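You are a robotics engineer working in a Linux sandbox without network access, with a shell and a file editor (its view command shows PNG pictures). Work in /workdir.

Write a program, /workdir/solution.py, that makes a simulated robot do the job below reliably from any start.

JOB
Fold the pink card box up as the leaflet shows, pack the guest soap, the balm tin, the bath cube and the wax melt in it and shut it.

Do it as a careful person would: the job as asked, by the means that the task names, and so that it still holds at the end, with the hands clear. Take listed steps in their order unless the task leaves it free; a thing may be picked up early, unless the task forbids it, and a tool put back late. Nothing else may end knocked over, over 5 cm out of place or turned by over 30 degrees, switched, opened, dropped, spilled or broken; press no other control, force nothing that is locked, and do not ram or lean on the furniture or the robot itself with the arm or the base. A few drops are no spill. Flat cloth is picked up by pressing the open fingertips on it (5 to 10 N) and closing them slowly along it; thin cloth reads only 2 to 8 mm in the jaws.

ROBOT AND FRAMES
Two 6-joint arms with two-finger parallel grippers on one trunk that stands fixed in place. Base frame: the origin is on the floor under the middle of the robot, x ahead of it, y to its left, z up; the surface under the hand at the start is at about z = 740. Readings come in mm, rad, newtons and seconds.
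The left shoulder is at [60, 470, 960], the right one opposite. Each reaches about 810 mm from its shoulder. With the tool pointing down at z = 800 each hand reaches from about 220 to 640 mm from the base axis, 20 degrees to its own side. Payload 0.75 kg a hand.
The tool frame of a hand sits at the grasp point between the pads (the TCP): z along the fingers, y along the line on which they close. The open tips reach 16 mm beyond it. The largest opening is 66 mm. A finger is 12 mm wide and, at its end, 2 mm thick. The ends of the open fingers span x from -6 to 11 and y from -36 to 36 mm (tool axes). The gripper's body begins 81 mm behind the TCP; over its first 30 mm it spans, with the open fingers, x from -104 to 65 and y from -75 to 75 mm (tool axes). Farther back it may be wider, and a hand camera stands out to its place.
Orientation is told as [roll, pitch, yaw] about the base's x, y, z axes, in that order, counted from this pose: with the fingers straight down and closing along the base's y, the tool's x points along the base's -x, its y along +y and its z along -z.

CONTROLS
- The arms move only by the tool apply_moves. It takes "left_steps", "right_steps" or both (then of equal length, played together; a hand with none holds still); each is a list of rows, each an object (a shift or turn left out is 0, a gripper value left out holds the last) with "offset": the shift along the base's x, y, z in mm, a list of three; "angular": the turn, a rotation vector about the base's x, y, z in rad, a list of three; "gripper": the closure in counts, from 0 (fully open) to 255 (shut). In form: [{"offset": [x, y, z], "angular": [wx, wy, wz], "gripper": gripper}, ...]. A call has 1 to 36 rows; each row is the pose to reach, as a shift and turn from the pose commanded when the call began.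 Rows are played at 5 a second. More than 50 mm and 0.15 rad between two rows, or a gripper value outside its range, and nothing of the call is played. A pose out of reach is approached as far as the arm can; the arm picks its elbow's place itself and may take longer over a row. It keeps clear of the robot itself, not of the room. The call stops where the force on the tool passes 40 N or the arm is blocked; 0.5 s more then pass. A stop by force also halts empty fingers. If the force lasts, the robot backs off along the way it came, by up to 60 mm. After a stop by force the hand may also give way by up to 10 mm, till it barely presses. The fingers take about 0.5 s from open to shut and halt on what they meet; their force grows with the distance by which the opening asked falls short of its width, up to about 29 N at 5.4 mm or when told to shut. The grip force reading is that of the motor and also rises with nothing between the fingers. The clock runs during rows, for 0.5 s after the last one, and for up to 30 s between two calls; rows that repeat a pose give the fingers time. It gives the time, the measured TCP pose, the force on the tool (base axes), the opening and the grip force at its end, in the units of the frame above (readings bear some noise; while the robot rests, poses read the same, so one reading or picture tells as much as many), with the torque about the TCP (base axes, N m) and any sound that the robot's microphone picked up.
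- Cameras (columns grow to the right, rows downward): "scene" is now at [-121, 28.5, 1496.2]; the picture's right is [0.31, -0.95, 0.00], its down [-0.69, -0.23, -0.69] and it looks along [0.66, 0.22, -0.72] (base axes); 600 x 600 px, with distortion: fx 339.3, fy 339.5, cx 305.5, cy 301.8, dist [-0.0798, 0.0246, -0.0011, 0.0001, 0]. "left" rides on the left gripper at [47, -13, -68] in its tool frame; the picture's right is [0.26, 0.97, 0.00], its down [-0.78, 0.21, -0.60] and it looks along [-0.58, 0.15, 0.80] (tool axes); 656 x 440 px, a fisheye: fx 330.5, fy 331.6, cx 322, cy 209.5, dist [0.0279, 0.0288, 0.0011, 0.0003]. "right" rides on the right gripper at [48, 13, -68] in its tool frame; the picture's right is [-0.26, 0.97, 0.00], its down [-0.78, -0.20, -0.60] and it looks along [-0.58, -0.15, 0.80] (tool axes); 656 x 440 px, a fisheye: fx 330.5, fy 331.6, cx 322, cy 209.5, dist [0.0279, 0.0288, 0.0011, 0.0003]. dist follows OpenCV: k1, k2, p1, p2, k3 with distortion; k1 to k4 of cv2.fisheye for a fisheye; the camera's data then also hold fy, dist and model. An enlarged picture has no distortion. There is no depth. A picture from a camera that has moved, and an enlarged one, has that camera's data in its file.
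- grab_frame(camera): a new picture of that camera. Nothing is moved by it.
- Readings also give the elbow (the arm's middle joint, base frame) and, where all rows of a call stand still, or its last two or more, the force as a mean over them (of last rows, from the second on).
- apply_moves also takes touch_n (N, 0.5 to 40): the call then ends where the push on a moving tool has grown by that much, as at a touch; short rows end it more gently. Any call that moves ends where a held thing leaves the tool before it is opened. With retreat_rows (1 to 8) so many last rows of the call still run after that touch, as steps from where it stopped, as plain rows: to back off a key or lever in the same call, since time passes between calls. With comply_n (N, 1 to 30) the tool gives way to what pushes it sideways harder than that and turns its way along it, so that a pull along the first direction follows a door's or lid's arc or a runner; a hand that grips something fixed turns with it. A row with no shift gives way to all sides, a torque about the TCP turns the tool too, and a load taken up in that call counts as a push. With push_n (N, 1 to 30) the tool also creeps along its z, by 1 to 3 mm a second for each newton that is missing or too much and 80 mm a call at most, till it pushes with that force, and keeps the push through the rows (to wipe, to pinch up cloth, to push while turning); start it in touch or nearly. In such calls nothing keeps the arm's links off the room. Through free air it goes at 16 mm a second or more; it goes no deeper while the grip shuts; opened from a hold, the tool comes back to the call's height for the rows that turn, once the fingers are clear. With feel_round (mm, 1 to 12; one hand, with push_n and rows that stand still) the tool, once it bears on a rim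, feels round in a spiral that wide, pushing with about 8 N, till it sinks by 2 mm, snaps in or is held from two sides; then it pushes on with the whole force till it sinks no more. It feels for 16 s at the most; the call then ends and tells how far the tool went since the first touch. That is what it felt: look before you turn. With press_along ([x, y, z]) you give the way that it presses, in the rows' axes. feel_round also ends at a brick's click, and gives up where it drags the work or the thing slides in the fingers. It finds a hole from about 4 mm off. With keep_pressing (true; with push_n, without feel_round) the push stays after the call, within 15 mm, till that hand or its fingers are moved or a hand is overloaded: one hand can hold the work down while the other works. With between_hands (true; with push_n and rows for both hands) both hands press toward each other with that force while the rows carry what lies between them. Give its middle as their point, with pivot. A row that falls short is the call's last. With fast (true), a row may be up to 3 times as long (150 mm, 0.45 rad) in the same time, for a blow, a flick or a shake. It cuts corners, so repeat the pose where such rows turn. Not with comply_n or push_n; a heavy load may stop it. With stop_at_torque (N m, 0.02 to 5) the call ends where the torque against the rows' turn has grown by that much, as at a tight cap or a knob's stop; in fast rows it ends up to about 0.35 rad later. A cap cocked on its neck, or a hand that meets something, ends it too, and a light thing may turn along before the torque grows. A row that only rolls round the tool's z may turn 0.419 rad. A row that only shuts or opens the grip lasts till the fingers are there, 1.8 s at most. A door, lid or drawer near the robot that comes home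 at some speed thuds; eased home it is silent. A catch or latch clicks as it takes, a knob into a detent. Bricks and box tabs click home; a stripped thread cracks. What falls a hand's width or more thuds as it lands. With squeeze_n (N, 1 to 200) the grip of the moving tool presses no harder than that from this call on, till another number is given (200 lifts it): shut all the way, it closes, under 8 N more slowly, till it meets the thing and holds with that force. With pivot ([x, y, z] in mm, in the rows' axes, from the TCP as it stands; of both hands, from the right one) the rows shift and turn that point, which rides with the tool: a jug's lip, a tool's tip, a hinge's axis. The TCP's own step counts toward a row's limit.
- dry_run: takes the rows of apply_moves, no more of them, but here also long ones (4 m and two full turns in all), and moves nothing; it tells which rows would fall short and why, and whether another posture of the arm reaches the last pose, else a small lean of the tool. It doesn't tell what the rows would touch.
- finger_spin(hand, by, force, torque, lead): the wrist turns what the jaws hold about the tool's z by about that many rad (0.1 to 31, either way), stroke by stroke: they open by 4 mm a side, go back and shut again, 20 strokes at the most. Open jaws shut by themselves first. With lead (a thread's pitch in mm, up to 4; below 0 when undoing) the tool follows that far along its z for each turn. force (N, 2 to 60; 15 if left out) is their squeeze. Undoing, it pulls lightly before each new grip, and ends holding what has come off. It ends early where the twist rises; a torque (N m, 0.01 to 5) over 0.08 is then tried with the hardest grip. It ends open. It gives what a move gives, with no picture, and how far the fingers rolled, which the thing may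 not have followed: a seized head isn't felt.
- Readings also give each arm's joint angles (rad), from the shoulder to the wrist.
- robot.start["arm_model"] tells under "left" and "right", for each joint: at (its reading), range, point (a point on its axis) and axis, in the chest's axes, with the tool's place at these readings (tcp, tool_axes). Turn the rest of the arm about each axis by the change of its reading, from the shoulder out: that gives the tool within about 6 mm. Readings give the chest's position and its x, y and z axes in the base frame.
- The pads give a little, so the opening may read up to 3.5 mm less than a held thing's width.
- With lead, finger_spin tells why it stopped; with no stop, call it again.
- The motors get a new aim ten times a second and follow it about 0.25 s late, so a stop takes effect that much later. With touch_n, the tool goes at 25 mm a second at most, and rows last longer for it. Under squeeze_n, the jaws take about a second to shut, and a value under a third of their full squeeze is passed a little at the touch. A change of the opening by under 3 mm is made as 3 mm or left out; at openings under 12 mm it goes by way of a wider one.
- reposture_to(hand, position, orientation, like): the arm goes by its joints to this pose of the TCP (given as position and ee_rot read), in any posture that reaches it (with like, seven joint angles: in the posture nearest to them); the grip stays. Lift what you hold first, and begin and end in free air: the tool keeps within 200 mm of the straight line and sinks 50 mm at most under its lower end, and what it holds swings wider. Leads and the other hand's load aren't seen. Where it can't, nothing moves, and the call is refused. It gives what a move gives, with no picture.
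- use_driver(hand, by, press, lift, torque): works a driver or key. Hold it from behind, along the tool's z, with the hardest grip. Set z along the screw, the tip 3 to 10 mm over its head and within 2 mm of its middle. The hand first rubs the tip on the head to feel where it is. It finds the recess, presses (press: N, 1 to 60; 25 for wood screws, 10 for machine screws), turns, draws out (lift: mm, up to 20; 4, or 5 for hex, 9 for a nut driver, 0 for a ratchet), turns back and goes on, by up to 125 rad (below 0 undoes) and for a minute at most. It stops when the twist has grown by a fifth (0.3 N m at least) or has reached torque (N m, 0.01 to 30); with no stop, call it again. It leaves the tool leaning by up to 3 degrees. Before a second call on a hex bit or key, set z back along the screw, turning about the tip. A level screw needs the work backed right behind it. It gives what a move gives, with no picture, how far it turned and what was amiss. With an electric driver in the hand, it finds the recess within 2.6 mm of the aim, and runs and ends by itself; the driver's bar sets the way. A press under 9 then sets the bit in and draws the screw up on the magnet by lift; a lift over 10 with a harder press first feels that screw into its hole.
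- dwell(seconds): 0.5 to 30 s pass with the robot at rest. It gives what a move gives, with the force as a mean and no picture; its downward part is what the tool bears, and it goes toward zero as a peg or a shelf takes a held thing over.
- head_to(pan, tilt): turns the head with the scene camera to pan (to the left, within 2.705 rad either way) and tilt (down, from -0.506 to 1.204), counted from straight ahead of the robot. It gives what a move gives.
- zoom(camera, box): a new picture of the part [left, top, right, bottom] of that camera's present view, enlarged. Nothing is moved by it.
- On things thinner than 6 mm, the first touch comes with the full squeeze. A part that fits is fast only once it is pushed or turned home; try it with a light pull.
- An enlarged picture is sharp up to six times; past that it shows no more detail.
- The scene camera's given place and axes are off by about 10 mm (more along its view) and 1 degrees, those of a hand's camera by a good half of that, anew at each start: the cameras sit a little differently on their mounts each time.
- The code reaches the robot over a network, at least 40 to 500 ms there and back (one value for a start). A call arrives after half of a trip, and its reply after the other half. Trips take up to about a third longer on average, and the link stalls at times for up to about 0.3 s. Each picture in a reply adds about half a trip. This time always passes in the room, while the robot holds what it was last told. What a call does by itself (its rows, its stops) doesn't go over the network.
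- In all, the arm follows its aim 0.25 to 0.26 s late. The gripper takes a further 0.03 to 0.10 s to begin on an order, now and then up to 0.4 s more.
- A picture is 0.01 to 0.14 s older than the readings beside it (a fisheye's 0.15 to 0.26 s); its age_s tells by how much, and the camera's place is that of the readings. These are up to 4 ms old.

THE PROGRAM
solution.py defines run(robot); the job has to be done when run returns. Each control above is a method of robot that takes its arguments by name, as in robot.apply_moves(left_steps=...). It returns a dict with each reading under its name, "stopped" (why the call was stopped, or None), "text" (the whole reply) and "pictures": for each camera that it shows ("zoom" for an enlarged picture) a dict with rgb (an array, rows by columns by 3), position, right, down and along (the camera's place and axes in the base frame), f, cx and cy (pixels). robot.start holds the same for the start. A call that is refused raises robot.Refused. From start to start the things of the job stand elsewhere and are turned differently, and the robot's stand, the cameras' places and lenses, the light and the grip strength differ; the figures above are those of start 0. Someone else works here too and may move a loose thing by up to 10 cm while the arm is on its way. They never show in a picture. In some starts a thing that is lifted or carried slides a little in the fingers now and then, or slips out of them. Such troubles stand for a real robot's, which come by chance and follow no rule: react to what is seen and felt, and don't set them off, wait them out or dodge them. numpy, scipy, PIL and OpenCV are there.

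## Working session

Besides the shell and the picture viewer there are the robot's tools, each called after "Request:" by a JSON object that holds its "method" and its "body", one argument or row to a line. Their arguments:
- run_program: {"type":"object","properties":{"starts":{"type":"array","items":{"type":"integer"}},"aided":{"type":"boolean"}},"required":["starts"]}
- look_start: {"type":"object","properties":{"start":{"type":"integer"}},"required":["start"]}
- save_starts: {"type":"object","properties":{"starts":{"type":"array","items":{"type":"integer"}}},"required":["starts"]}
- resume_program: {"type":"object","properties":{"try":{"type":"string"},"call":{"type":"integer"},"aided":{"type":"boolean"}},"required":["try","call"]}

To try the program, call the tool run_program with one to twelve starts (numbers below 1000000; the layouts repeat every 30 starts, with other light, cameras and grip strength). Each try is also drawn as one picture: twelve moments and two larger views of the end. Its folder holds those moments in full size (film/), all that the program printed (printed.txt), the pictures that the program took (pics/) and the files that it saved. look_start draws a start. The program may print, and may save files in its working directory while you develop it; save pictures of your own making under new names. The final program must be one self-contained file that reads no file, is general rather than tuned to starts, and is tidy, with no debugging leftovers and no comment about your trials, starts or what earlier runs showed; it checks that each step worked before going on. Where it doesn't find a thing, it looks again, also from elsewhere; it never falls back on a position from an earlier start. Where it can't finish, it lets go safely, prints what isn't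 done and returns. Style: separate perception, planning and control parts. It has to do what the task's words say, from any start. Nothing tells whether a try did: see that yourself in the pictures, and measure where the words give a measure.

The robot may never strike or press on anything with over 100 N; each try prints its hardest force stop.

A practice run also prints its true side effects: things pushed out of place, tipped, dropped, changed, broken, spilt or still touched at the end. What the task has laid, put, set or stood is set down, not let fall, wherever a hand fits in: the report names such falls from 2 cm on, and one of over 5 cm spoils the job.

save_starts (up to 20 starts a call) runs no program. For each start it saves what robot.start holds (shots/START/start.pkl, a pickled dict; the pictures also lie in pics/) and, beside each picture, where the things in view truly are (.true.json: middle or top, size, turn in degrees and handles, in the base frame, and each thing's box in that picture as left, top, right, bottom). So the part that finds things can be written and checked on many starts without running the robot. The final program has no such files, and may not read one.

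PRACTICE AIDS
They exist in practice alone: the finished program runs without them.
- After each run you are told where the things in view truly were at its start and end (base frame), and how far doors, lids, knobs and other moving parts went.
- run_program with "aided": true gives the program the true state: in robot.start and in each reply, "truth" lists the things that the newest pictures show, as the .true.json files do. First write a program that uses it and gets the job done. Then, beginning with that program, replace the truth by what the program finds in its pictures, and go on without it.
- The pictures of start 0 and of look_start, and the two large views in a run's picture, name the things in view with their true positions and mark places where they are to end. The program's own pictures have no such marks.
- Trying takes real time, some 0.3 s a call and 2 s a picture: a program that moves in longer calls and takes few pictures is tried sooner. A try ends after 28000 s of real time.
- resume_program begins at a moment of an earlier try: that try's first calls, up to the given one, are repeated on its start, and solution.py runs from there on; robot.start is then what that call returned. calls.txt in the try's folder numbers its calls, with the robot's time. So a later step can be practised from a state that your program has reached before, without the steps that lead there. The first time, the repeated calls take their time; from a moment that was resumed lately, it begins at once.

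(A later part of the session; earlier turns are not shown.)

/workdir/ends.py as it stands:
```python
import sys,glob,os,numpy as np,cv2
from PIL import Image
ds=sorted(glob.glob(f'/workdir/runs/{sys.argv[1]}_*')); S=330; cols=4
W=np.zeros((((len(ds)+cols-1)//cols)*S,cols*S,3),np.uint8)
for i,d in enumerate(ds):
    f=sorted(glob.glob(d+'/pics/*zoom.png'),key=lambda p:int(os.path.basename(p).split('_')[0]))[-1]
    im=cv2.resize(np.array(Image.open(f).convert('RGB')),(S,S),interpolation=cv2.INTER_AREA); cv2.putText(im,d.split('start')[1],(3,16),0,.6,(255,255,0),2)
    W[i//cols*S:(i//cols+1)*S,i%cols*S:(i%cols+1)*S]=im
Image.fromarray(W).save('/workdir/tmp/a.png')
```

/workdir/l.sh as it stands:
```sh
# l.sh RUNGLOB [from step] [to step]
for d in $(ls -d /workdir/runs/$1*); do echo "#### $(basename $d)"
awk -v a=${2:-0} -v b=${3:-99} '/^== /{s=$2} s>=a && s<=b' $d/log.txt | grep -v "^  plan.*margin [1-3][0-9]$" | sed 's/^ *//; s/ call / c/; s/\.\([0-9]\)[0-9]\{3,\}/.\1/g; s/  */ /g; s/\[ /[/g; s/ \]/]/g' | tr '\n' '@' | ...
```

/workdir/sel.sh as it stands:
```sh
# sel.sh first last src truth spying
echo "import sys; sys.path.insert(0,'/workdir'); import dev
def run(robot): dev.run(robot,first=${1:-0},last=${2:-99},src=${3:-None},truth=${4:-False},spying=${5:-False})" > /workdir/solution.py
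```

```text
truly, at the start (base frame, mm): pink card box middle [472.0, -4.0, 741.0], turned 179.0 degrees; guest soap middle [379.0, 281.0, 757.0], turned -88.0 degrees; pink card box inside top [472.0, -6.0, 743.0], turned 179.0 degrees; balm tin middle [446.0, 256.0, 755.0], turned -92.0 degrees; bath cube middle [513.0, 284.0, 758.0], turned -99.0 degrees; wax melt middle [581.0, 261.0, 755.0], turned -86.0 degrees; pink card box right side middle [350.0, -2.0, 741.0], turned to 0.0 degrees (shut 90.0, open 0.0); pink card box right back ear middle [348.0, -108.0, 741.0], turned to 0.0 degrees (shut 90.0, open 0.0); pink card box right front ear middle [352.0, 106.0, 741.0], turned to -0.0 degrees (shut 90.0, open 0.0); pink card box back wall middle [470.0, -111.0, 741.0], turned to -0.0 degrees (shut 90.0, open 0.0); pink card box right lid wing middle [356.0, -214.0, 741.0], turned to 0.0 degrees (shut 90.0, open 0.0); treat tray middle [479.0, 261.0, 745.0], turned -92.0 degrees; pink card box front wall middle [474.0, 103.0, 741.0], turned to -0.0 degrees (shut 90.0, open 0.0); pink card box wall top middle [475.0, 132.0, 741.0], turned to -0.0 degrees (shut 90.0, open 0.0); pink card box inner wall middle [475.0, 160.0, 741.0], turned to -0.0 degrees (shut 90.0, open 0.0); pink card box lid middle [468.0, -213.0, 741.0], turned to 0.0 degrees (shut 90.0, open 0.0)
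truly, at the end (base frame, mm): pink card box middle [406.0, 2.0, 741.0], turned 158.0 degrees; wax melt middle [378.0, 48.0, 752.0], turned -114.0 degrees; treat tray middle [479.0, 261.0, 745.0], turned -92.0 degrees; blue jeans middle [681.0, -565.0, 780.0], its own corners (two of the hem, then the upper outer ends) [[550.0, -588.0, 785.0], [656.0, -664.0, 769.0], [760.0, -664.0, 746.0], [707.0, -566.0, 750.0]], the middle of its top edge [765.0, -579.0, 745.0], 22% lying open; purple t-shirt middle [675.0, 494.0, 780.0], its own corners (two of the hem, then the upper outer ends) [[671.0, 414.0, 746.0], [652.0, 489.0, 745.0], [773.0, 510.0, 745.0], [602.0, 433.0, 747.0]], the middle of its top edge [727.0, 584.0, 745.0], 17% lying open; orders basket middle [685.0, -565.0, 782.0], turned 0.0 degrees; pink card box back wall middle [374.0, -74.0, 767.0], turned to 87.5 degrees (shut 90.0, open 0.0); pink card box wall top middle [436.0, 75.0, 793.0], turned to 81.0 degrees (shut 90.0, open 0.0); pink card box front wall middle [437.0, 78.0, 767.0], turned to 89.5 degrees (shut 90.0, open 0.0); returns basket middle [685.0, 485.0, 782.0], turned 0.0 degrees; pink card box inner wall middle [434.0, 71.0, 768.0], turned to 98.3 degrees (shut 90.0, open 0.0); pink card box lid flap middle [432.0, 67.0, 770.0], turned to 86.6 degrees (shut 90.0, open 0.0); pink card box right side middle [316.0, 39.0, 767.0], turned to 89.3 degrees (shut 90.0, open 0.0); pink card box right back ear middle [313.0, -44.0, 767.0], turned to 89.6 degrees (shut 90.0, open 0.0); pink card box right lid wing middle [319.0, 34.0, 772.0], turned to 88.7 degrees (shut 90.0, open 0.0)
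truly, parts that move: pink card box right side turns from 90 (shut) to 0 (open) degrees: 0 at the start, 0 to 161 on the way, 89.3 at the end; pink card box right back ear turns from 90 (shut) to 0 (open) degrees: 0 at the start, -77.9 to 163.1 on the way, 89.6 at the end; pink card box right front ear turns from 90 (shut) to 0 (open) degrees: -0 at the start, -77.9 to 146.5 on the way, 89.6 at the end; pink card box back wall turns from 90 (shut) to 0 (open) degrees: -0 at the start, -2.6 to 87.5 on the way, 87.5 at the end; pink card box right lid wing turns from 90 (shut) to 0 (open) degrees: 0 at the start, 0 to 170.2 on the way, 88.7 at the end; pink card box front wall turns from 90 (shut) to 0 (open) degrees: -0 at the start, -0 to 91.9 on the way, 89.5 at the end; pink card box wall top turns from 90 (shut) to 0 (open) degrees: -0 at the start, -0.1 to 97.6 on the way, 81 at the end; pink card box inner wall turns from 90 (shut) to 0 (open) degrees: -0 at the start, -0 to 111.3 on the way, 98.3 at the end

start 234: the program ran to its end; ended at 759 s after 332 calls; force stops 0; side effects: none; picture: runs/116_start234/film.png
truly, at the start (base frame, mm): pink card box middle [457.0, -28.0, 741.0], turned -171.0 degrees; guest soap middle [376.0, 271.0, 757.0], turned -84.0 degrees; pink card box inside top [458.0, -30.0, 743.0], turned -171.0 degrees; balm tin middle [445.0, 251.0, 755.0], turned -88.0 degrees; bath cube middle [510.0, 283.0, 758.0], turned -95.0 degrees; wax melt middle [578.0, 265.0, 755.0], turned -82.0 degrees; treat tray middle [477.0, 258.0, 745.0], turned -88.0 degrees; pink card box right side middle [337.0, -47.0, 741.0], turned to 0.0 degrees (shut 90.0, open 0.0); pink card box right back ear middle [353.0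, -152.0, 741.0], turned to 0.0 degrees (shut 90.0, open 0.0); pink card box right front ear middle [321.0, 60.0, 741.0], turned to -0.0 degrees (shut 90.0, open 0.0); pink card box back wall middle [474.0, -134.0, 741.0], turned to -0.0 degrees (shut 90.0, open 0.0); pink card box inner wall middle [433.0, 134.0, 741.0], turned to -0.0 degrees (shut 90.0, open 0.0); pink card box front wall middle [441.0, 78.0, 741.0], turned to -0.0 degrees (shut 90.0, open 0.0); pink card box right lid wing middle [379.0, -255.0, 741.0], turned to 0.0 degrees (shut 90.0, open 0.0); pink card box wall top middle [437.0, 106.0, 741.0], turned to -0.0 degrees (shut 90.0, open 0.0); pink card box lid middle [489.0, -235.0, 741.0], turned to 0.0 degrees (shut 90.0, open 0.0)
truly, at the end (base frame, mm): pink card box middle [404.0, 6.0, 741.0], turned 157.0 degrees; wax melt middle [381.0, 53.0, 752.0], turned -116.0 degrees; treat tray middle [477.0, 258.0, 745.0], turned -88.0 degrees; pink card box wall top middle [435.0, 78.0, 793.0], turned to 80.2 degrees (shut 90.0, open 0.0); blue jeans middle [681.0, -565.0, 780.0], its own corners (two of the hem, then the upper outer ends) [[550.0, -588.0, 785.0], [656.0, -664.0, 769.0], [760.0, -664.0, 746.0], [707.0, -566.0, 750.0]], the middle of its top edge [765.0, -579.0, 745.0], 22% lying open; purple t-shirt middle [675.0, 494.0, 780.0], its own corners (two of the hem, then the upper outer ends) [[671.0, 414.0, 746.0], [652.0, 489.0, 745.0], [773.0, 510.0, 745.0], [602.0, 433.0, 747.0]], the middle of its top edge [727.0, 584.0, 745.0], 17% lying open; orders basket middle [685.0, -565.0, 782.0], turned 0.0 degrees; pink card box front wall middle [437.0, 81.0, 767.0], turned to 89.5 degrees (shut 90.0, open 0.0); pink card box inner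 wall middle [434.0, 75.0, 769.0], turned to 98.9 degrees (shut 90.0, open 0.0); pink card box back wall middle [371.0, -70.0, 767.0], turned to 87.5 degrees (shut 90.0, open 0.0); pink card box lid flap middle [432.0, 71.0, 771.0], turned to 87.1 degrees (shut 90.0, open 0.0); returns basket middle [685.0, 485.0, 782.0], turned 0.0 degrees; pink card box right side middle [315.0, 45.0, 767.0], turned to 89.3 degrees (shut 90.0, open 0.0); pink card box right lid wing middle [317.0, 39.0, 773.0], turned to 87.9 degrees (shut 90.0, open 0.0); pink card box right back ear middle [310.0, -39.0, 767.0], turned to 89.6 degrees (shut 90.0, open 0.0)
truly, parts that move: pink card box right side turns from 90 (shut) to 0 (open) degrees: 0 at the start, 0 to 160.4 on the way, 89.3 at the end; pink card box right back ear turns from 90 (shut) to 0 (open) degrees: 0 at the start, -74.9 to 161.8 on the way, 89.6 at the end; pink card box right front ear turns from 90 (shut) to 0 (open) degrees: -0 at the start, -75 to 148.9 on the way, 89.6 at the end; pink card box back wall turns from 90 (shut) to 0 (open) degrees: -0 at the start, -3 to 87.5 on the way, 87.5 at the end; pink card box inner wall turns from 90 (shut) to 0 (open) degrees: -0 at the start, -0 to 110.6 on the way, 98.9 at the end; pink card box front wall turns from 90 (shut) to 0 (open) degrees: -0 at the start, -0 to 92.1 on the way, 89.5 at the end; pink card box right lid wing turns from 90 (shut) to 0 (open) degrees: 0 at the start, 0 to 166.5 on the way, 87.9 at the end; pink card box wall top turns from 90 (shut) to 0 (open) degrees: -0 at the start, -0.1 to 96.6 on the way, 80.2 at the end

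start 236: the program ran to its end; ended at 964 s after 370 calls; force stops 0; side effects: none; picture: runs/116_start236/film.png
truly, at the start (base frame, mm): pink card box middle [461.0, -64.0, 741.0], turned -177.0 degrees; guest soap middle [386.0, 277.0, 757.0], turned -89.0 degrees; pink card box inside top [461.0, -66.0, 743.0], turned -177.0 degrees; balm tin middle [453.0, 252.0, 755.0], turned -93.0 degrees; bath cube middle [520.0, 279.0, 758.0], turned -100.0 degrees; wax melt middle [587.0, 256.0, 755.0], turned -87.0 degrees; treat tray middle [485.0, 257.0, 745.0], turned -93.0 degrees; pink card box right front ear middle [334.0, 37.0, 741.0], turned to -0.0 degrees (shut 90.0, open 0.0); pink card box right side middle [339.0, -70.0, 741.0], turned to 0.0 degrees (shut 90.0, open 0.0); pink card box inner wall middle [453.0, 100.0, 741.0], turned to -0.0 degrees (shut 90.0, open 0.0); pink card box wall top middle [454.0, 72.0, 741.0], turned to -0.0 degrees (shut 90.0, open 0.0); purple t-shirt middle [675.0, 494.0, 780.0], its own corners (two of the hem, then the upper outer ends) [[671.0, 414.0, 746.0], [652.0, 489.0, 745.0], [773.0, 510.0, 745.0], [602.0, 433.0, 747.0]], the middle of its top edge [727.0, 584.0, 745.0], 17% lying open; pink card box right back ear middle [344.0, -177.0, 741.0], turned to 0.0 degrees (shut 90.0, open 0.0); returns basket middle [685.0, 485.0, 782.0], turned 0.0 degrees; pink card box front wall middle [456.0, 43.0, 741.0], turned to -0.0 degrees (shut 90.0, open 0.0); pink card box left front ear middle [577.0, 49.0, 741.0], turned to -0.0 degrees (shut 90.0, open 0.0)
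truly, at the end (base frame, mm): pink card box middle [404.0, 1.0, 741.0], turned 155.0 degrees; wax melt middle [379.0, 44.0, 752.0], turned -113.0 degrees; treat tray middle [485.0, 257.0, 745.0], turned -93.0 degrees; purple t-shirt middle [675.0, 494.0, 780.0], its own corners (two of the hem, then the upper outer ends) [[671.0, 414.0, 746.0], [652.0, 489.0, 745.0], [773.0, 510.0, 745.0], [602.0, 433.0, 747.0]], the middle of its top edge [727.0, 584.0, 745.0], 17% lying open; pink card box wall top middle [437.0, 72.0, 793.0], turned to 85.9 degrees (shut 90.0, open 0.0); pink card box back wall middle [369.0, -74.0, 767.0], turned to 87.5 degrees (shut 90.0, open 0.0); blue jeans middle [681.0, -565.0, 780.0], its own corners (two of the hem, then the upper outer ends) [[550.0, -588.0, 785.0], [656.0, -664.0, 769.0], [760.0, -664.0, 746.0], [707.0, -566.0, 750.0]], the middle of its top edge [765.0, -579.0, 745.0], 22% lying open; returns basket middle [685.0, 485.0, 782.0], turned 0.0 degrees; pink card box front wall middle [438.0, 75.0, 767.0], turned to 89.4 degrees (shut 90.0, open 0.0); orders basket middle [685.0, -565.0, 782.0], turned 0.0 degrees; pink card box inner wall middle [435.0, 69.0, 768.0], turned to 93.3 degrees (shut 90.0, open 0.0); pink card box lid flap middle [433.0, 65.0, 770.0], turned to 86.7 degrees (shut 90.0, open 0.0); pink card box right side middle [316.0, 41.0, 767.0], turned to 89.4 degrees (shut 90.0, open 0.0); pink card box right lid wing middle [318.0, 36.0, 772.0], turned to 89.6 degrees (shut 90.0, open 0.0); pink card box right back ear middle [309.0, -42.0, 767.0], turned to 89.5 degrees (shut 90.0, open 0.0)
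truly, parts that move: pink card box right front ear turns from 90 (shut) to 0 (open) degrees: -0 at the start, -78.4 to 147.1 on the way, 89.6 at the end; pink card box right side turns from 90 (shut) to 0 (open) degrees: 0 at the start, 0 to 161.1 on the way, 89.4 at the end; pink card box inner wall turns from 90 (shut) to 0 (open) degrees: -0 at the start, -0 to 111 on the way, 93.3 at the end; pink card box wall top turns from 90 (shut) to 0 (open) degrees: -0 at the start, -0.2 to 97.4 on the way, 85.9 at the end; pink card box right back ear turns from 90 (shut) to 0 (open) degrees: 0 at the start, -78.4 to 162.8 on the way, 89.5 at the end; pink card box front wall turns from 90 (shut) to 0 (open) degrees: -0 at the start, -0.1 to 92 on the way, 89.4 at the end; pink card box left front ear turns from 90 (shut) to 0 (open) degrees: -0 at the start, -75.6 to 149.1 on the way, 89.6 at the end; pink card box lid flap turns from 90 (shut) to 0 (open) degrees: 0 at the start, -0.1 to 96.4 on the way, 86.7 at the end

start 238: the program ran to its end; ended at 835 s after 314 calls; force stops 0; side effects: none; picture: runs/116_start238/film.png
truly, at the start (base frame, mm): pink card box middle [463.0, -28.0, 741.0], turned -162.0 degrees; guest soap middle [377.0, 290.0, 757.0], turned -90.0 degrees; pink card box inside top [464.0, -30.0, 743.0], turned -162.0 degrees; balm tin middle [443.0, 264.0, 755.0], turned -94.0 degrees; bath cube middle [511.0, 289.0, 758.0], turned -101.0 degrees; wax melt middle [578.0, 264.0, 755.0], turned -88.0 degrees; treat tray middle [476.0, 267.0, 745.0], turned -94.0 degrees; pink card box right side middle [347.0, -66.0, 741.0], turned to 0.0 degrees (shut 90.0, open 0.0); pink card box right front ear middle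 [314.0, 36.0, 741.0], turned to -0.0 degrees (shut 90.0, open 0.0); pink card box right back ear middle [380.0, -168.0, 741.0], turned to 0.0 degrees (shut 90.0, open 0.0); pink card box inner wall middle [412.0, 128.0, 741.0], turned to -0.0 degrees (shut 90.0, open 0.0); pink card box front wall middle [430.0, 74.0, 741.0], turned to -0.0 degrees (shut 90.0, open 0.0); purple t-shirt middle [675.0, 494.0, 780.0], its own corners (two of the hem, then the upper outer ends) [[671.0, 414.0, 746.0], [652.0, 489.0, 745.0], [773.0, 510.0, 745.0], [602.0, 433.0, 747.0]], the middle of its top edge [727.0, 584.0, 745.0], 17% lying open; pink card box wall top middle [421.0, 101.0, 741.0], turned to -0.0 degrees (shut 90.0, open 0.0); pink card box back wall middle [497.0, -130.0, 741.0], turned to -0.0 degrees (shut 90.0, open 0.0); returns basket middle [685.0, 485.0, 782.0], turned 0.0 degrees
truly, at the end (base frame, mm): pink card box middle [410.0, 6.0, 741.0], turned 157.0 degrees; wax melt middle [386.0, 52.0, 752.0], turned -114.0 degrees; treat tray middle [476.0, 267.0, 745.0], turned -94.0 degrees; purple t-shirt middle [675.0, 494.0, 780.0], its own corners (two of the hem, then the upper outer ends) [[671.0, 414.0, 746.0], [652.0, 489.0, 745.0], [773.0, 510.0, 745.0], [602.0, 433.0, 747.0]], the middle of its top edge [727.0, 584.0, 745.0], 17% lying open; blue jeans middle [681.0, -565.0, 780.0], its own corners (two of the hem, then the upper outer ends) [[550.0, -588.0, 785.0], [656.0, -664.0, 769.0], [760.0, -664.0, 746.0], [707.0, -566.0, 750.0]], the middle of its top edge [765.0, -579.0, 745.0], 22% lying open; pink card box wall top middle [442.0, 78.0, 793.0], turned to 80.3 degrees (shut 90.0, open 0.0); orders basket middle [685.0, -565.0, 782.0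], turned 0.0 degrees; returns basket middle [685.0, 485.0, 782.0], turned 0.0 degrees; pink card box front wall middle [443.0, 81.0, 767.0], turned to 89.5 degrees (shut 90.0, open 0.0); pink card box inner wall middle [440.0, 75.0, 769.0], turned to 98.8 degrees (shut 90.0, open 0.0); pink card box lid flap middle [438.0, 71.0, 771.0], turned to 87.0 degrees (shut 90.0, open 0.0); pink card box back wall middle [377.0, -70.0, 767.0], turned to 87.5 degrees (shut 90.0, open 0.0); pink card box right side middle [321.0, 45.0, 767.0], turned to 89.3 degrees (shut 90.0, open 0.0); pink card box right lid wing middle [324.0, 40.0, 772.0], turned to 88.3 degrees (shut 90.0, open 0.0); pink card box right back ear middle [316.0, -38.0, 767.0], turned to 89.7 degrees (shut 90.0, open 0.0)
truly, parts that move: pink card box right side turns from 90 (shut) to 0 (open) degrees: 0 at the start, 0 to 161 on the way, 89.3 at the end; pink card box right front ear turns from 90 (shut) to 0 (open) degrees: -0 at the start, -77.7 to 148.3 on the way, 89.6 at the end; pink card box right back ear turns from 90 (shut) to 0 (open) degrees: 0 at the start, -77.7 to 162.2 on the way, 89.7 at the end; pink card box inner wall turns from 90 (shut) to 0 (open) degrees: -0 at the start, -0 to 110.7 on the way, 98.8 at the end; pink card box front wall turns from 90 (shut) to 0 (open) degrees: -0 at the start, -0.1 to 91.5 on the way, 89.5 at the end; pink card box wall top turns from 90 (shut) to 0 (open) degrees: -0 at the start, -0.1 to 97.7 on the way, 80.3 at the end; pink card box back wall turns from 90 (shut) to 0 (open) degrees: -0 at the start, -2.7 to 90.5 on the way, 87.5 at the end; pink card box right lid wing turns from 90 (shut) to 0 (open) degrees: 0 at the start, 0 to 167.9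 on the way, 88.3 at the end
```

```bash
cd /workdir && python3 ends.py 116; tail -n 2 runs/116_*/printed.txt | grep -v '^$' | grep -B1 -v '^==>'
```

```text
==> runs/116_start217/printed.txt <==
Not done: folding the near side, and all that comes after it.
--
==> runs/116_start224/printed.txt <==
Not done: folding the back wall and lid, and all that comes after it.
```

View /workdir/tmp/a.png

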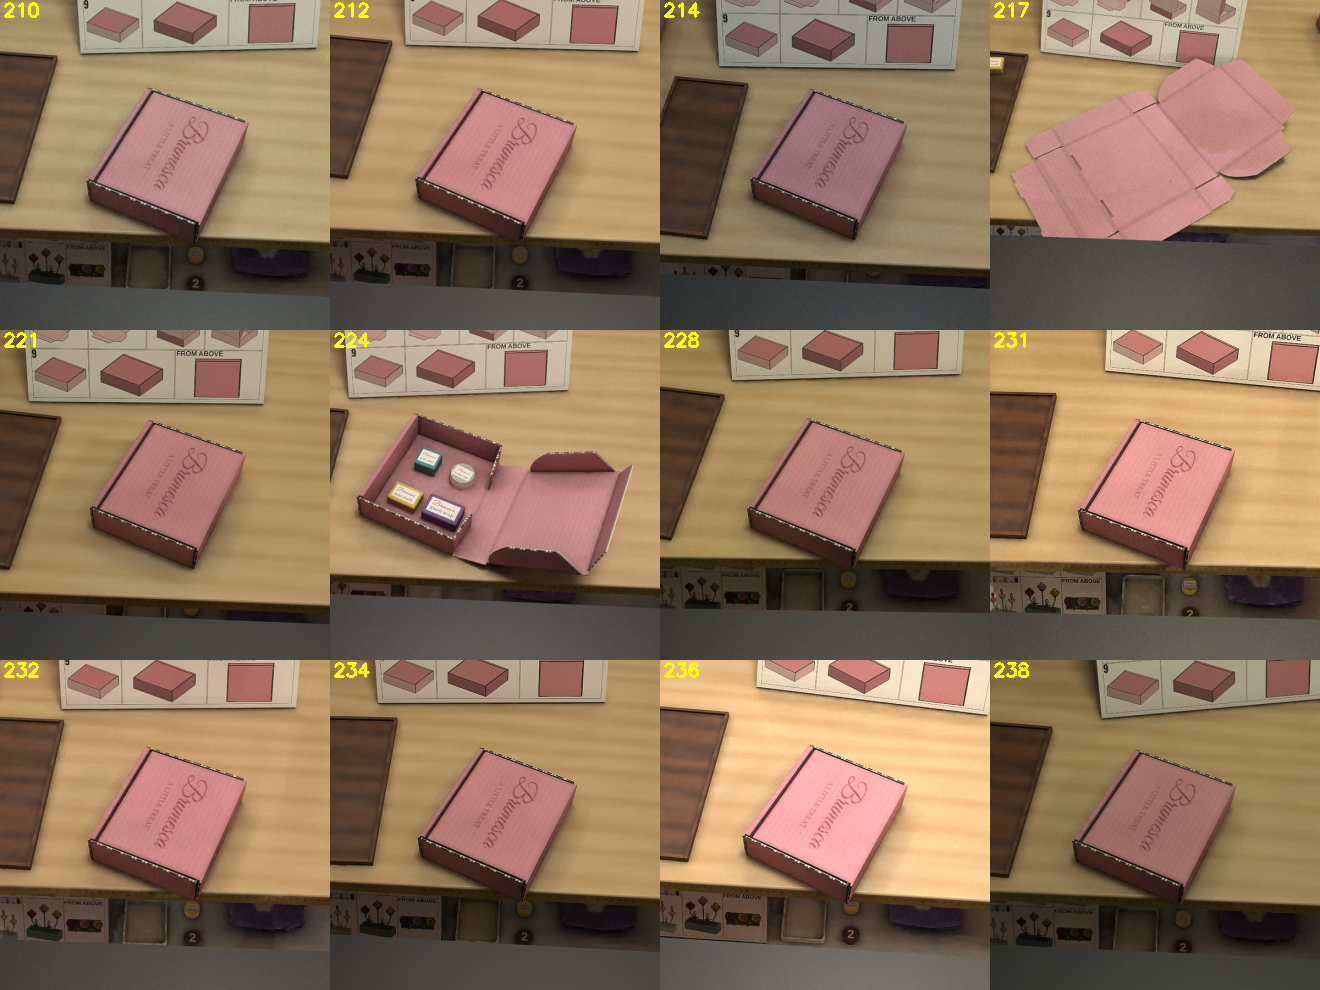

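```bash
cd /workdir && tail -22 runs/116_start224/calls.txt | tr '\n' ';' ; echo; sed -n 36,140p runs/116_start217/calls.txt | sed 's/ s apply_moves/m/; s/ s zoom/Z/' | tr '\n' ';'; ls runs/116_start217/pics/*.png | sed 's/.*\///' | tr '\n' ' '; cat sheet.py
```

```text
294 762.7 s apply_moves;295 764.4 s apply_moves;296 766.2 s apply_moves;297 767.8 s apply_moves;298 768.2 s zoom;299 769.3 s zoom;300 772.6 s apply_moves;301 774.3 s apply_moves;302 776.1 s apply_moves;303 777.8 s apply_moves;304 778.1 s zoom;305 779.3 s zoom;306 782.5 s apply_moves;307 784.2 s apply_moves;308 786.0 s apply_moves;309 787.7 s apply_moves;310 788.0 s zoom;311 789.1 s zoom;312 792.1 s apply_moves;313 793.8 s apply_moves;314 795.6 s apply_moves;315 797.3 s apply_moves;
36 117.6m;37 117.9Z;38 128.9m;39 130.7m;40 135.7m;41 137.0m;42 137.3Z;43 142.6m;44 144.3m;45 146.2m;46 147.4m;47 147.8Z;48 155.7m;49 156.9m;50 158.8m;51 159.1Z;52 164.1m;53 165.5m;54 167.0m;55 170.3m;56 173.1m;57 174.3m;58 174.7Z;59 177.3m;60 178.8m;61 180.9m;62 184.1m;63 186.6m;64 187.6m;65 187.9Z;66 189.9m;67 194.8m;68 196.0m;69 201.1m;70 202.1m;71 205.4m;72 205.8Z;73 210.7m;74 213.0m;75 215.6m;76 217.6m;77 221.7m;78 223.5m;79 228.2m;80 228.5Z;81 241.4m;82 243.2m;83 245.0m;84 246.3m;85 246.6Z;86 248.5m;87 250.1m;88 252.0m;89 253.2m;90 253.6Z;91 256.1m;92 258.9m;93 260.0m;94 261.8m;95 262.1Z;96 264.4m;97 270.3m;98 272.1m;99 277.3m;100 277.6Z;101 289.9m;102 291.8m;103 292.1Z;104 295.9m;105 297.3m;106 299.4m;107 302.6m;108 304.5m;109 305.5m;110 305.8Z;111 307.8m;112 312.6m;113 317.8m;114 318.9m;115 322.1m;116 322.5Z;117 327.4m;118 329.6m;119 332.3m;120 334.1m;121 338.2m;122 340.5m;123 345.2m;124 345.6Z;125 358.1m;126 359.7m;127 362.4m;128 363.6m;129 364.0Z;130 367.6m;131 373.9m;132 375.8m;133 382.4m;134 384.3m;135 389.3m;136 389.7Z;137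 398.4m;138 400.1m;139 401.9m;140 403.6m;000_left.png 000_right.png 000_scene.png 004_scene.png 005_zoom.png 009_left.png 012_left.png 014_left.png 018_left.png 020_left.png 023_left.png 029_left.png 034_right.png 037_right.png 040_right.png 043_right.png 046_right.png 050_right.png 053_zoom.png 060_zoom.png 066_zoom.png 071_zoom.png 080_zoom.png 088_zoom.png 097_zoom.png 106_zoom.png 112_zoom.png 117_zoom.png 123_zoom.png 129_zoom.png 133_zoom.png 141_zoom.png 148_zoom.png 157_zoom.png 163_zoom.png 171_zoom.png import sys,glob,os,numpy as np,cv2
from PIL import Image
run,cols,S=sys.argv[1],int(sys.argv[2]),int(sys.argv[3]); fs=[glob.glob(f'/workdir/runs/{run}/pics/{int(n):03d}_*.png')[0] for n in sys.argv[4:]]
W=np.zeros((((len(fs)+cols-1)//cols)*S,cols*S,3),np.uint8)
for i,f in enumerate(fs):
    im=np.array(Image.open(f).convert('RGB')); k=S/max(im.shape[:2]); im=cv2.resize(im,None,fx=k,fy=k,interpolation=cv2.INTER_AREA); cv2.putText(im,os.path.basename(f)[:-4],(3,16),0,.6,(255,255,0),2)
    W[i//cols*S:i//cols*S+im.shape[0],i%cols*S:i%cols*S+im.shape[1]]=im
Image.fromarray(W).save('/workdir/tmp/a.png')
```

```bash
cd /workdir && bash sel.sh 0 99 None False True
```

```text
(no output)
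```

Request:
{"method": "run_program", "body": {
  "starts": [217,224],
  "aided": true
}}

```text
start 217: the program ran to its end; ended at 874 s after 341 calls; force stops 0; side effects: none; picture: runs/117_start217/film.png
truly, at the start (base frame, mm): pink card box middle [408.0, -66.0, 741.0], turned -180.0 degrees; guest soap middle [395.0, 257.0, 757.0], turned -91.0 degrees; pink card box inside top [408.0, -68.0, 743.0], turned -180.0 degrees; balm tin middle [461.0, 229.0, 755.0], turned -95.0 degrees; bath cube middle [529.0, 253.0, 758.0], turned -102.0 degrees; wax melt middle [595.0, 227.0, 755.0], turned -89.0 degrees; pink card box right side middle [286.0, -67.0, 741.0], turned to 0.0 degrees (shut 90.0, open 0.0); treat tray middle [493.0, 232.0, 745.0], turned -95.0 degrees; pink card box right back ear middle [287.0, -174.0, 741.0], turned to 0.0 degrees (shut 90.0, open 0.0); pink card box back wall middle [409.0, -174.0, 741.0], turned to -0.0 degrees (shut 90.0, open 0.0); pink card box right front ear middle [286.0, 40.0, 741.0], turned to -0.0 degrees (shut 90.0, open 0.0); pink card box front wall middle [408.0, 41.0, 741.0], turned to -0.0 degrees (shut 90.0, open 0.0); pink card box wall top middle [408.0, 70.0, 741.0], turned to -0.0 degrees (shut 90.0, open 0.0); pink card box inner wall middle [408.0, 98.0, 741.0], turned to -0.0 degrees (shut 90.0, open 0.0); pink card box left side middle [531.0, -66.0, 741.0], turned to 0.0 degrees (shut 90.0, open 0.0); pink card box left back ear middle [531.0, -173.0, 741.0], turned to 0.0 degrees (shut 90.0, open 0.0)
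truly, at the end (base frame, mm): pink card box middle [407.0, 2.0, 741.0], turned 157.0 degrees; guest soap middle [352.0, -18.0, 754.0], turned -112.0 degrees; wax melt middle [381.0, 46.0, 752.0], turned -115.0 degrees; treat tray middle [493.0, 232.0, 745.0], turned -95.0 degrees; purple t-shirt middle [625.0, 444.0, 780.0], its own corners (two of the hem, then the upper outer ends) [[621.0, 364.0, 746.0], [602.0, 439.0, 745.0], [723.0, 460.0, 745.0], [552.0, 383.0, 747.0]], the middle of its top edge [677.0, 534.0, 745.0], 17% lying open; returns basket middle [635.0, 435.0, 782.0], turned 0.0 degrees; blue jeans middle [631.0, -615.0, 780.0], its own corners (two of the hem, then the upper outer ends) [[500.0, -638.0, 785.0], [606.0, -714.0, 769.0], [710.0, -714.0, 746.0], [657.0, -616.0, 750.0]], the middle of its top edge [715.0, -629.0, 745.0], 22% lying open; orders basket middle [635.0, -615.0, 782.0], turned 0.0 degrees; pink card box left back ear middle [439.0, -97.0, 767.0], turned to 89.6 degrees (shut 90.0, open 0.0); pink card box back wall middle [374.0, -74.0, 767.0], turned to 87.5 degrees (shut 90.0, open 0.0); pink card box wall top middle [438.0, 74.0, 793.0], turned to 81.1 degrees (shut 90.0, open 0.0); pink card box front wall middle [439.0, 77.0, 767.0], turned to 89.5 degrees (shut 90.0, open 0.0); pink card box inner wall middle [436.0, 71.0, 768.0], turned to 98.2 degrees (shut 90.0, open 0.0); pink card box lid flap middle [434.0, 67.0, 770.0], turned to 86.5 degrees (shut 90.0, open 0.0); pink card box right side middle [318.0, 40.0, 767.0], turned to 89.4 degrees (shut 90.0, open 0.0); pink card box right back ear middle [313.0, -43.0, 767.0], turned to 89.6 degrees (shut 90.0, open 0.0)
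truly, parts that move: pink card box right side turns from 90 (shut) to 0 (open) degrees: 0 at the start, 0 to 161.4 on the way, 89.4 at the end; pink card box right back ear turns from 90 (shut) to 0 (open) degrees: 0 at the start, -78.9 to 162.6 on the way, 89.6 at the end; pink card box back wall turns from 90 (shut) to 0 (open) degrees: -0 at the start, -2.6 to 87.5 on the way, 87.5 at the end; pink card box right front ear turns from 90 (shut) to 0 (open) degrees: -0 at the start, -78.8 to 149.1 on the way, 89.6 at the end; pink card box front wall turns from 90 (shut) to 0 (open) degrees: -0 at the start, -0.3 to 91.7 on the way, 89.5 at the end; pink card box wall top turns from 90 (shut) to 0 (open) degrees: -0 at the start, -0.2 to 97.4 on the way, 81.1 at the end; pink card box inner wall turns from 90 (shut) to 0 (open) degrees: -0 at the start, -0 to 111.3 on the way, 98.2 at the end; pink card box left side turns from 90 (shut) to 0 (open) degrees: 0 at the start, 0 to 160.7 on the way, 88.8 at the end

start 224: the program ran to its end; ended at 829 s after 321 calls; force stops 1, the hardest at 40 N; side effects: none; picture: runs/117_start224/film.png
truly, at the start (base frame, mm): pink card box middle [395.0, -88.0, 741.0], turned -161.0 degrees; guest soap middle [331.0, 253.0, 757.0], turned -91.0 degrees; pink card box inside top [396.0, -89.0, 743.0], turned -161.0 degrees; balm tin middle [397.0, 226.0, 755.0], turned -95.0 degrees; bath cube middle [465.0, 250.0, 758.0], turned -102.0 degrees; wax melt middle [531.0, 225.0, 755.0], turned -89.0 degrees; treat tray middle [429.0, 229.0, 745.0], turned -95.0 degrees; pink card box inner wall middle [342.0, 68.0, 741.0], turned to -0.0 degrees (shut 90.0, open 0.0); pink card box right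 front ear middle [245.0, -26.0, 741.0], turned to -0.0 degrees (shut 90.0, open 0.0); pink card box front wall middle [360.0, 14.0, 741.0], turned to -0.0 degrees (shut 90.0, open 0.0); pink card box wall top middle [351.0, 41.0, 741.0], turned to -0.0 degrees (shut 90.0, open 0.0); pink card box left front ear middle [476.0, 54.0, 741.0], turned to -0.0 degrees (shut 90.0, open 0.0); pink card box right side middle [280.0, -127.0, 741.0], turned to 0.0 degrees (shut 90.0, open 0.0); purple t-shirt middle [625.0, 444.0, 780.0], its own corners (two of the hem, then the upper outer ends) [[621.0, 364.0, 746.0], [602.0, 439.0, 745.0], [723.0, 460.0, 745.0], [552.0, 383.0, 747.0]], the middle of its top edge [677.0, 534.0, 745.0], 17% lying open; returns basket middle [635.0, 435.0, 782.0], turned 0.0 degrees; pink card box right back ear middle [315.0, -228.0, 741.0], turned to 0.0 degrees (shut 90.0, open 0.0)
truly, at the end (base frame, mm): pink card box middle [408.0, 0.0, 741.0], turned 157.0 degrees; wax melt middle [382.0, 44.0, 752.0], turned -114.0 degrees; treat tray middle [429.0, 229.0, 745.0], turned -95.0 degrees; purple t-shirt middle [625.0, 444.0, 780.0], its own corners (two of the hem, then the upper outer ends) [[621.0, 364.0, 746.0], [602.0, 439.0, 745.0], [723.0, 460.0, 745.0], [552.0, 383.0, 747.0]], the middle of its top edge [677.0, 534.0, 745.0], 17% lying open; returns basket middle [635.0, 435.0, 782.0], turned 0.0 degrees; blue jeans middle [631.0, -615.0, 780.0], its own corners (two of the hem, then the upper outer ends) [[500.0, -638.0, 785.0], [606.0, -714.0, 769.0], [710.0, -714.0, 746.0], [657.0, -616.0, 750.0]], the middle of its top edge [715.0, -629.0, 745.0], 22% lying open; orders basket middle [635.0, -615.0, 782.0], turned 0.0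 degrees; pink card box wall top middle [438.0, 72.0, 793.0], turned to 80.1 degrees (shut 90.0, open 0.0); pink card box back wall middle [375.0, -76.0, 767.0], turned to 87.6 degrees (shut 90.0, open 0.0); pink card box front wall middle [440.0, 75.0, 767.0], turned to 89.5 degrees (shut 90.0, open 0.0); pink card box inner wall middle [437.0, 69.0, 769.0], turned to 99.0 degrees (shut 90.0, open 0.0); pink card box lid flap middle [435.0, 64.0, 769.0], turned to 86.3 degrees (shut 90.0, open 0.0); pink card box right side middle [319.0, 38.0, 767.0], turned to 89.4 degrees (shut 90.0, open 0.0); pink card box right lid wing middle [321.0, 32.0, 771.0], turned to 89.0 degrees (shut 90.0, open 0.0); pink card box right back ear middle [314.0, -46.0, 767.0], turned to 89.7 degrees (shut 90.0, open 0.0)
truly, parts that move: pink card box inner wall turns from 90 (shut) to 0 (open) degrees: -0 at the start, -0 to 111.6 on the way, 99 at the end; pink card box right front ear turns from 90 (shut) to 0 (open) degrees: -0 at the start, -77.4 to 150.1 on the way, 89.6 at the end; pink card box front wall turns from 90 (shut) to 0 (open) degrees: -0 at the start, -0 to 92.1 on the way, 89.5 at the end; pink card box wall top turns from 90 (shut) to 0 (open) degrees: -0 at the start, -0.2 to 96.6 on the way, 80.1 at the end; pink card box left front ear turns from 90 (shut) to 0 (open) degrees: -0 at the start, -76.5 to 149.4 on the way, 89.6 at the end; pink card box right side turns from 90 (shut) to 0 (open) degrees: 0 at the start, 0 to 160.8 on the way, 89.4 at the end; pink card box right back ear turns from 90 (shut) to 0 (open) degrees: 0 at the start, -77.3 to 162 on the way, 89.7 at the end; pink card box right lid wing turns from 90 (shut) to 0 (open) degrees: 0 at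 the start, 0 to 169.8 on the way, 89 at the end
```

```bash
cd /workdir && cp old/final_115.py solution.py; bash l.sh 117_start217 0 4 | cut -c1-2500; bash l.sh 117_start224 19 21 | cut -c1-1500
```

```text
#### 117_start217
== 0 c0 t 0 ; calibration [2. 1.2 1. 1. 0.9 0.8 0.7 1.7 0.5 2. 1.5 0.6] ; room edge 255.0 leaflet 615.0 tray [493.4 227.4 748.] 174.0 right 147 (411,-71,0.2)  ; gauge d(-2.9,4.8,0.2) 
== 1 c37 t 116.0 ; 42 (369,-53,31.8)  ; 47 (364,-62,29.1) 
== 2 c47 t 143.1 ; 51 (364,-62,29.2)  ; 58 (364,-62,29.1) L=5  ; 65 (364,-62,29.1) L=32 
== 3 c65 t 179.6 ; 72 (364,-62,28.9) tilt=11 L=11  ; grip left 3.7 lag 2.0 ; 79 (366,-58,28.6) tilt=-0 L=21 fs=52  ; 81 (371,-59,28.4) tilt=21 fw=3 nw=-7 ERR d(3.7,0.3,-0.1) nw-8  ; grip right 4.4 lag 3.4 ; 89 (365,-55,29.0) tilt=-0 fw=-1 ns=56 nw=-1 ns~ ; 91 (365,-55,29.0) ns=53 ns~
== 4 c91 t 247.2 ; 95 (365,-55,29.0)  ; 102 (367,-54,28.4) ns=80 nfe=-11 nbe=-10  ; 109 (367,-54,28.3) ns=90 nfe=-40 nbe=-40 
#### 117_start224
== 19 c238 t 623.2 ; grip right 2.1 lag 3.9 ; 246 (411,-5,-23.5) B=25 L=19 P=58 ERR P+8 
== 20 c246 t 643.7 ; 249 (408,-1,-23.2) L=14 ERR P+8  ; treat guest soap [329.2 252.5 768.] 88.0 1.50 ; treat balm tin [395.2 227. 765.] 0.0 1.71 ; treat bath cube [462.7 251. 770.] 76.0 1.54 ; treat wax melt [530.2 227. 764.] 92.0 1.43 ; treat guest soap [329.7 254.5 768.] 84.0 1.52 ; held guest soap 39.6 ; put 39.6 0.9 ; treat balm tin [397.2 227.5 765.] 0.0 1.54 ; held balm tin 40.7 ; put 40.7 3.9 ; treat bath cube [463.2 253. 770.] 76.0 1.64 ; held bath cube 37.5 ; put 37.5 2.7 ; treat wax melt [524.7 227.5 764.] 92.0 1.61 ; held wax melt 0.0 ; !! SETBACK the jaws missed the wax melt ; 290 (408,-1,-23.2) P=110 ERR P+60  ; 291 (408,-1,-23.2) ERR P+61  ; treat guest soap [353.2 -20.5 768.] 68.0 1.41 ; treat balm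 tin [425.2 -49. 765.] 0.0 1.66 ; treat bath cube [450.7 9.5 770.] 72.0 1.39 ; treat wax melt [464.2 219.5 764.] 96.0 1.47 ; treat wax melt [464.7 220. 764.] 92.0 1.61 ; held wax melt 35.2 ; put 35.2 2.7 ; 303 (408,-1,-23.2) ERR P+61  ; treat guest soap [353.2 -20.5 768.] 68.0 1.42 ; treat balm tin [425.2 -49. 765.] 0.0 1.66 ; treat bath cube [450.7 9.5 770.] 72.0 1.39 ; treat wax melt [378.7 42.5 764.] 64.0 1.40
== 21 c304 t 782.9 ; 309 (408,-1,-23.3) B=91 L=64 P=50  ; spy (409,1,-23.2) B=88 P=104 fbe=90 nbe=89 [array([3., 1., 2.]), array([1., 3., 1.])] [-5.4 9.4 4.] [-4.6 -4.5 0.8] lid flap=104 back wall=88 lid=64 ; lag 4.0 ; spy (409,2,-22.8) B=88 L=93 P=87 fbe=89 nbe=90 [array([1., 1., -0.]), array([1., 3., 2.])] [-1.7 2.9 9.9] [-2.8 -2.3 2.9] back wall=88 lid flap=87 lid=93 ; 321 (409,2,-22.7) B=87 L=93 P=88 q0.87 L~
```

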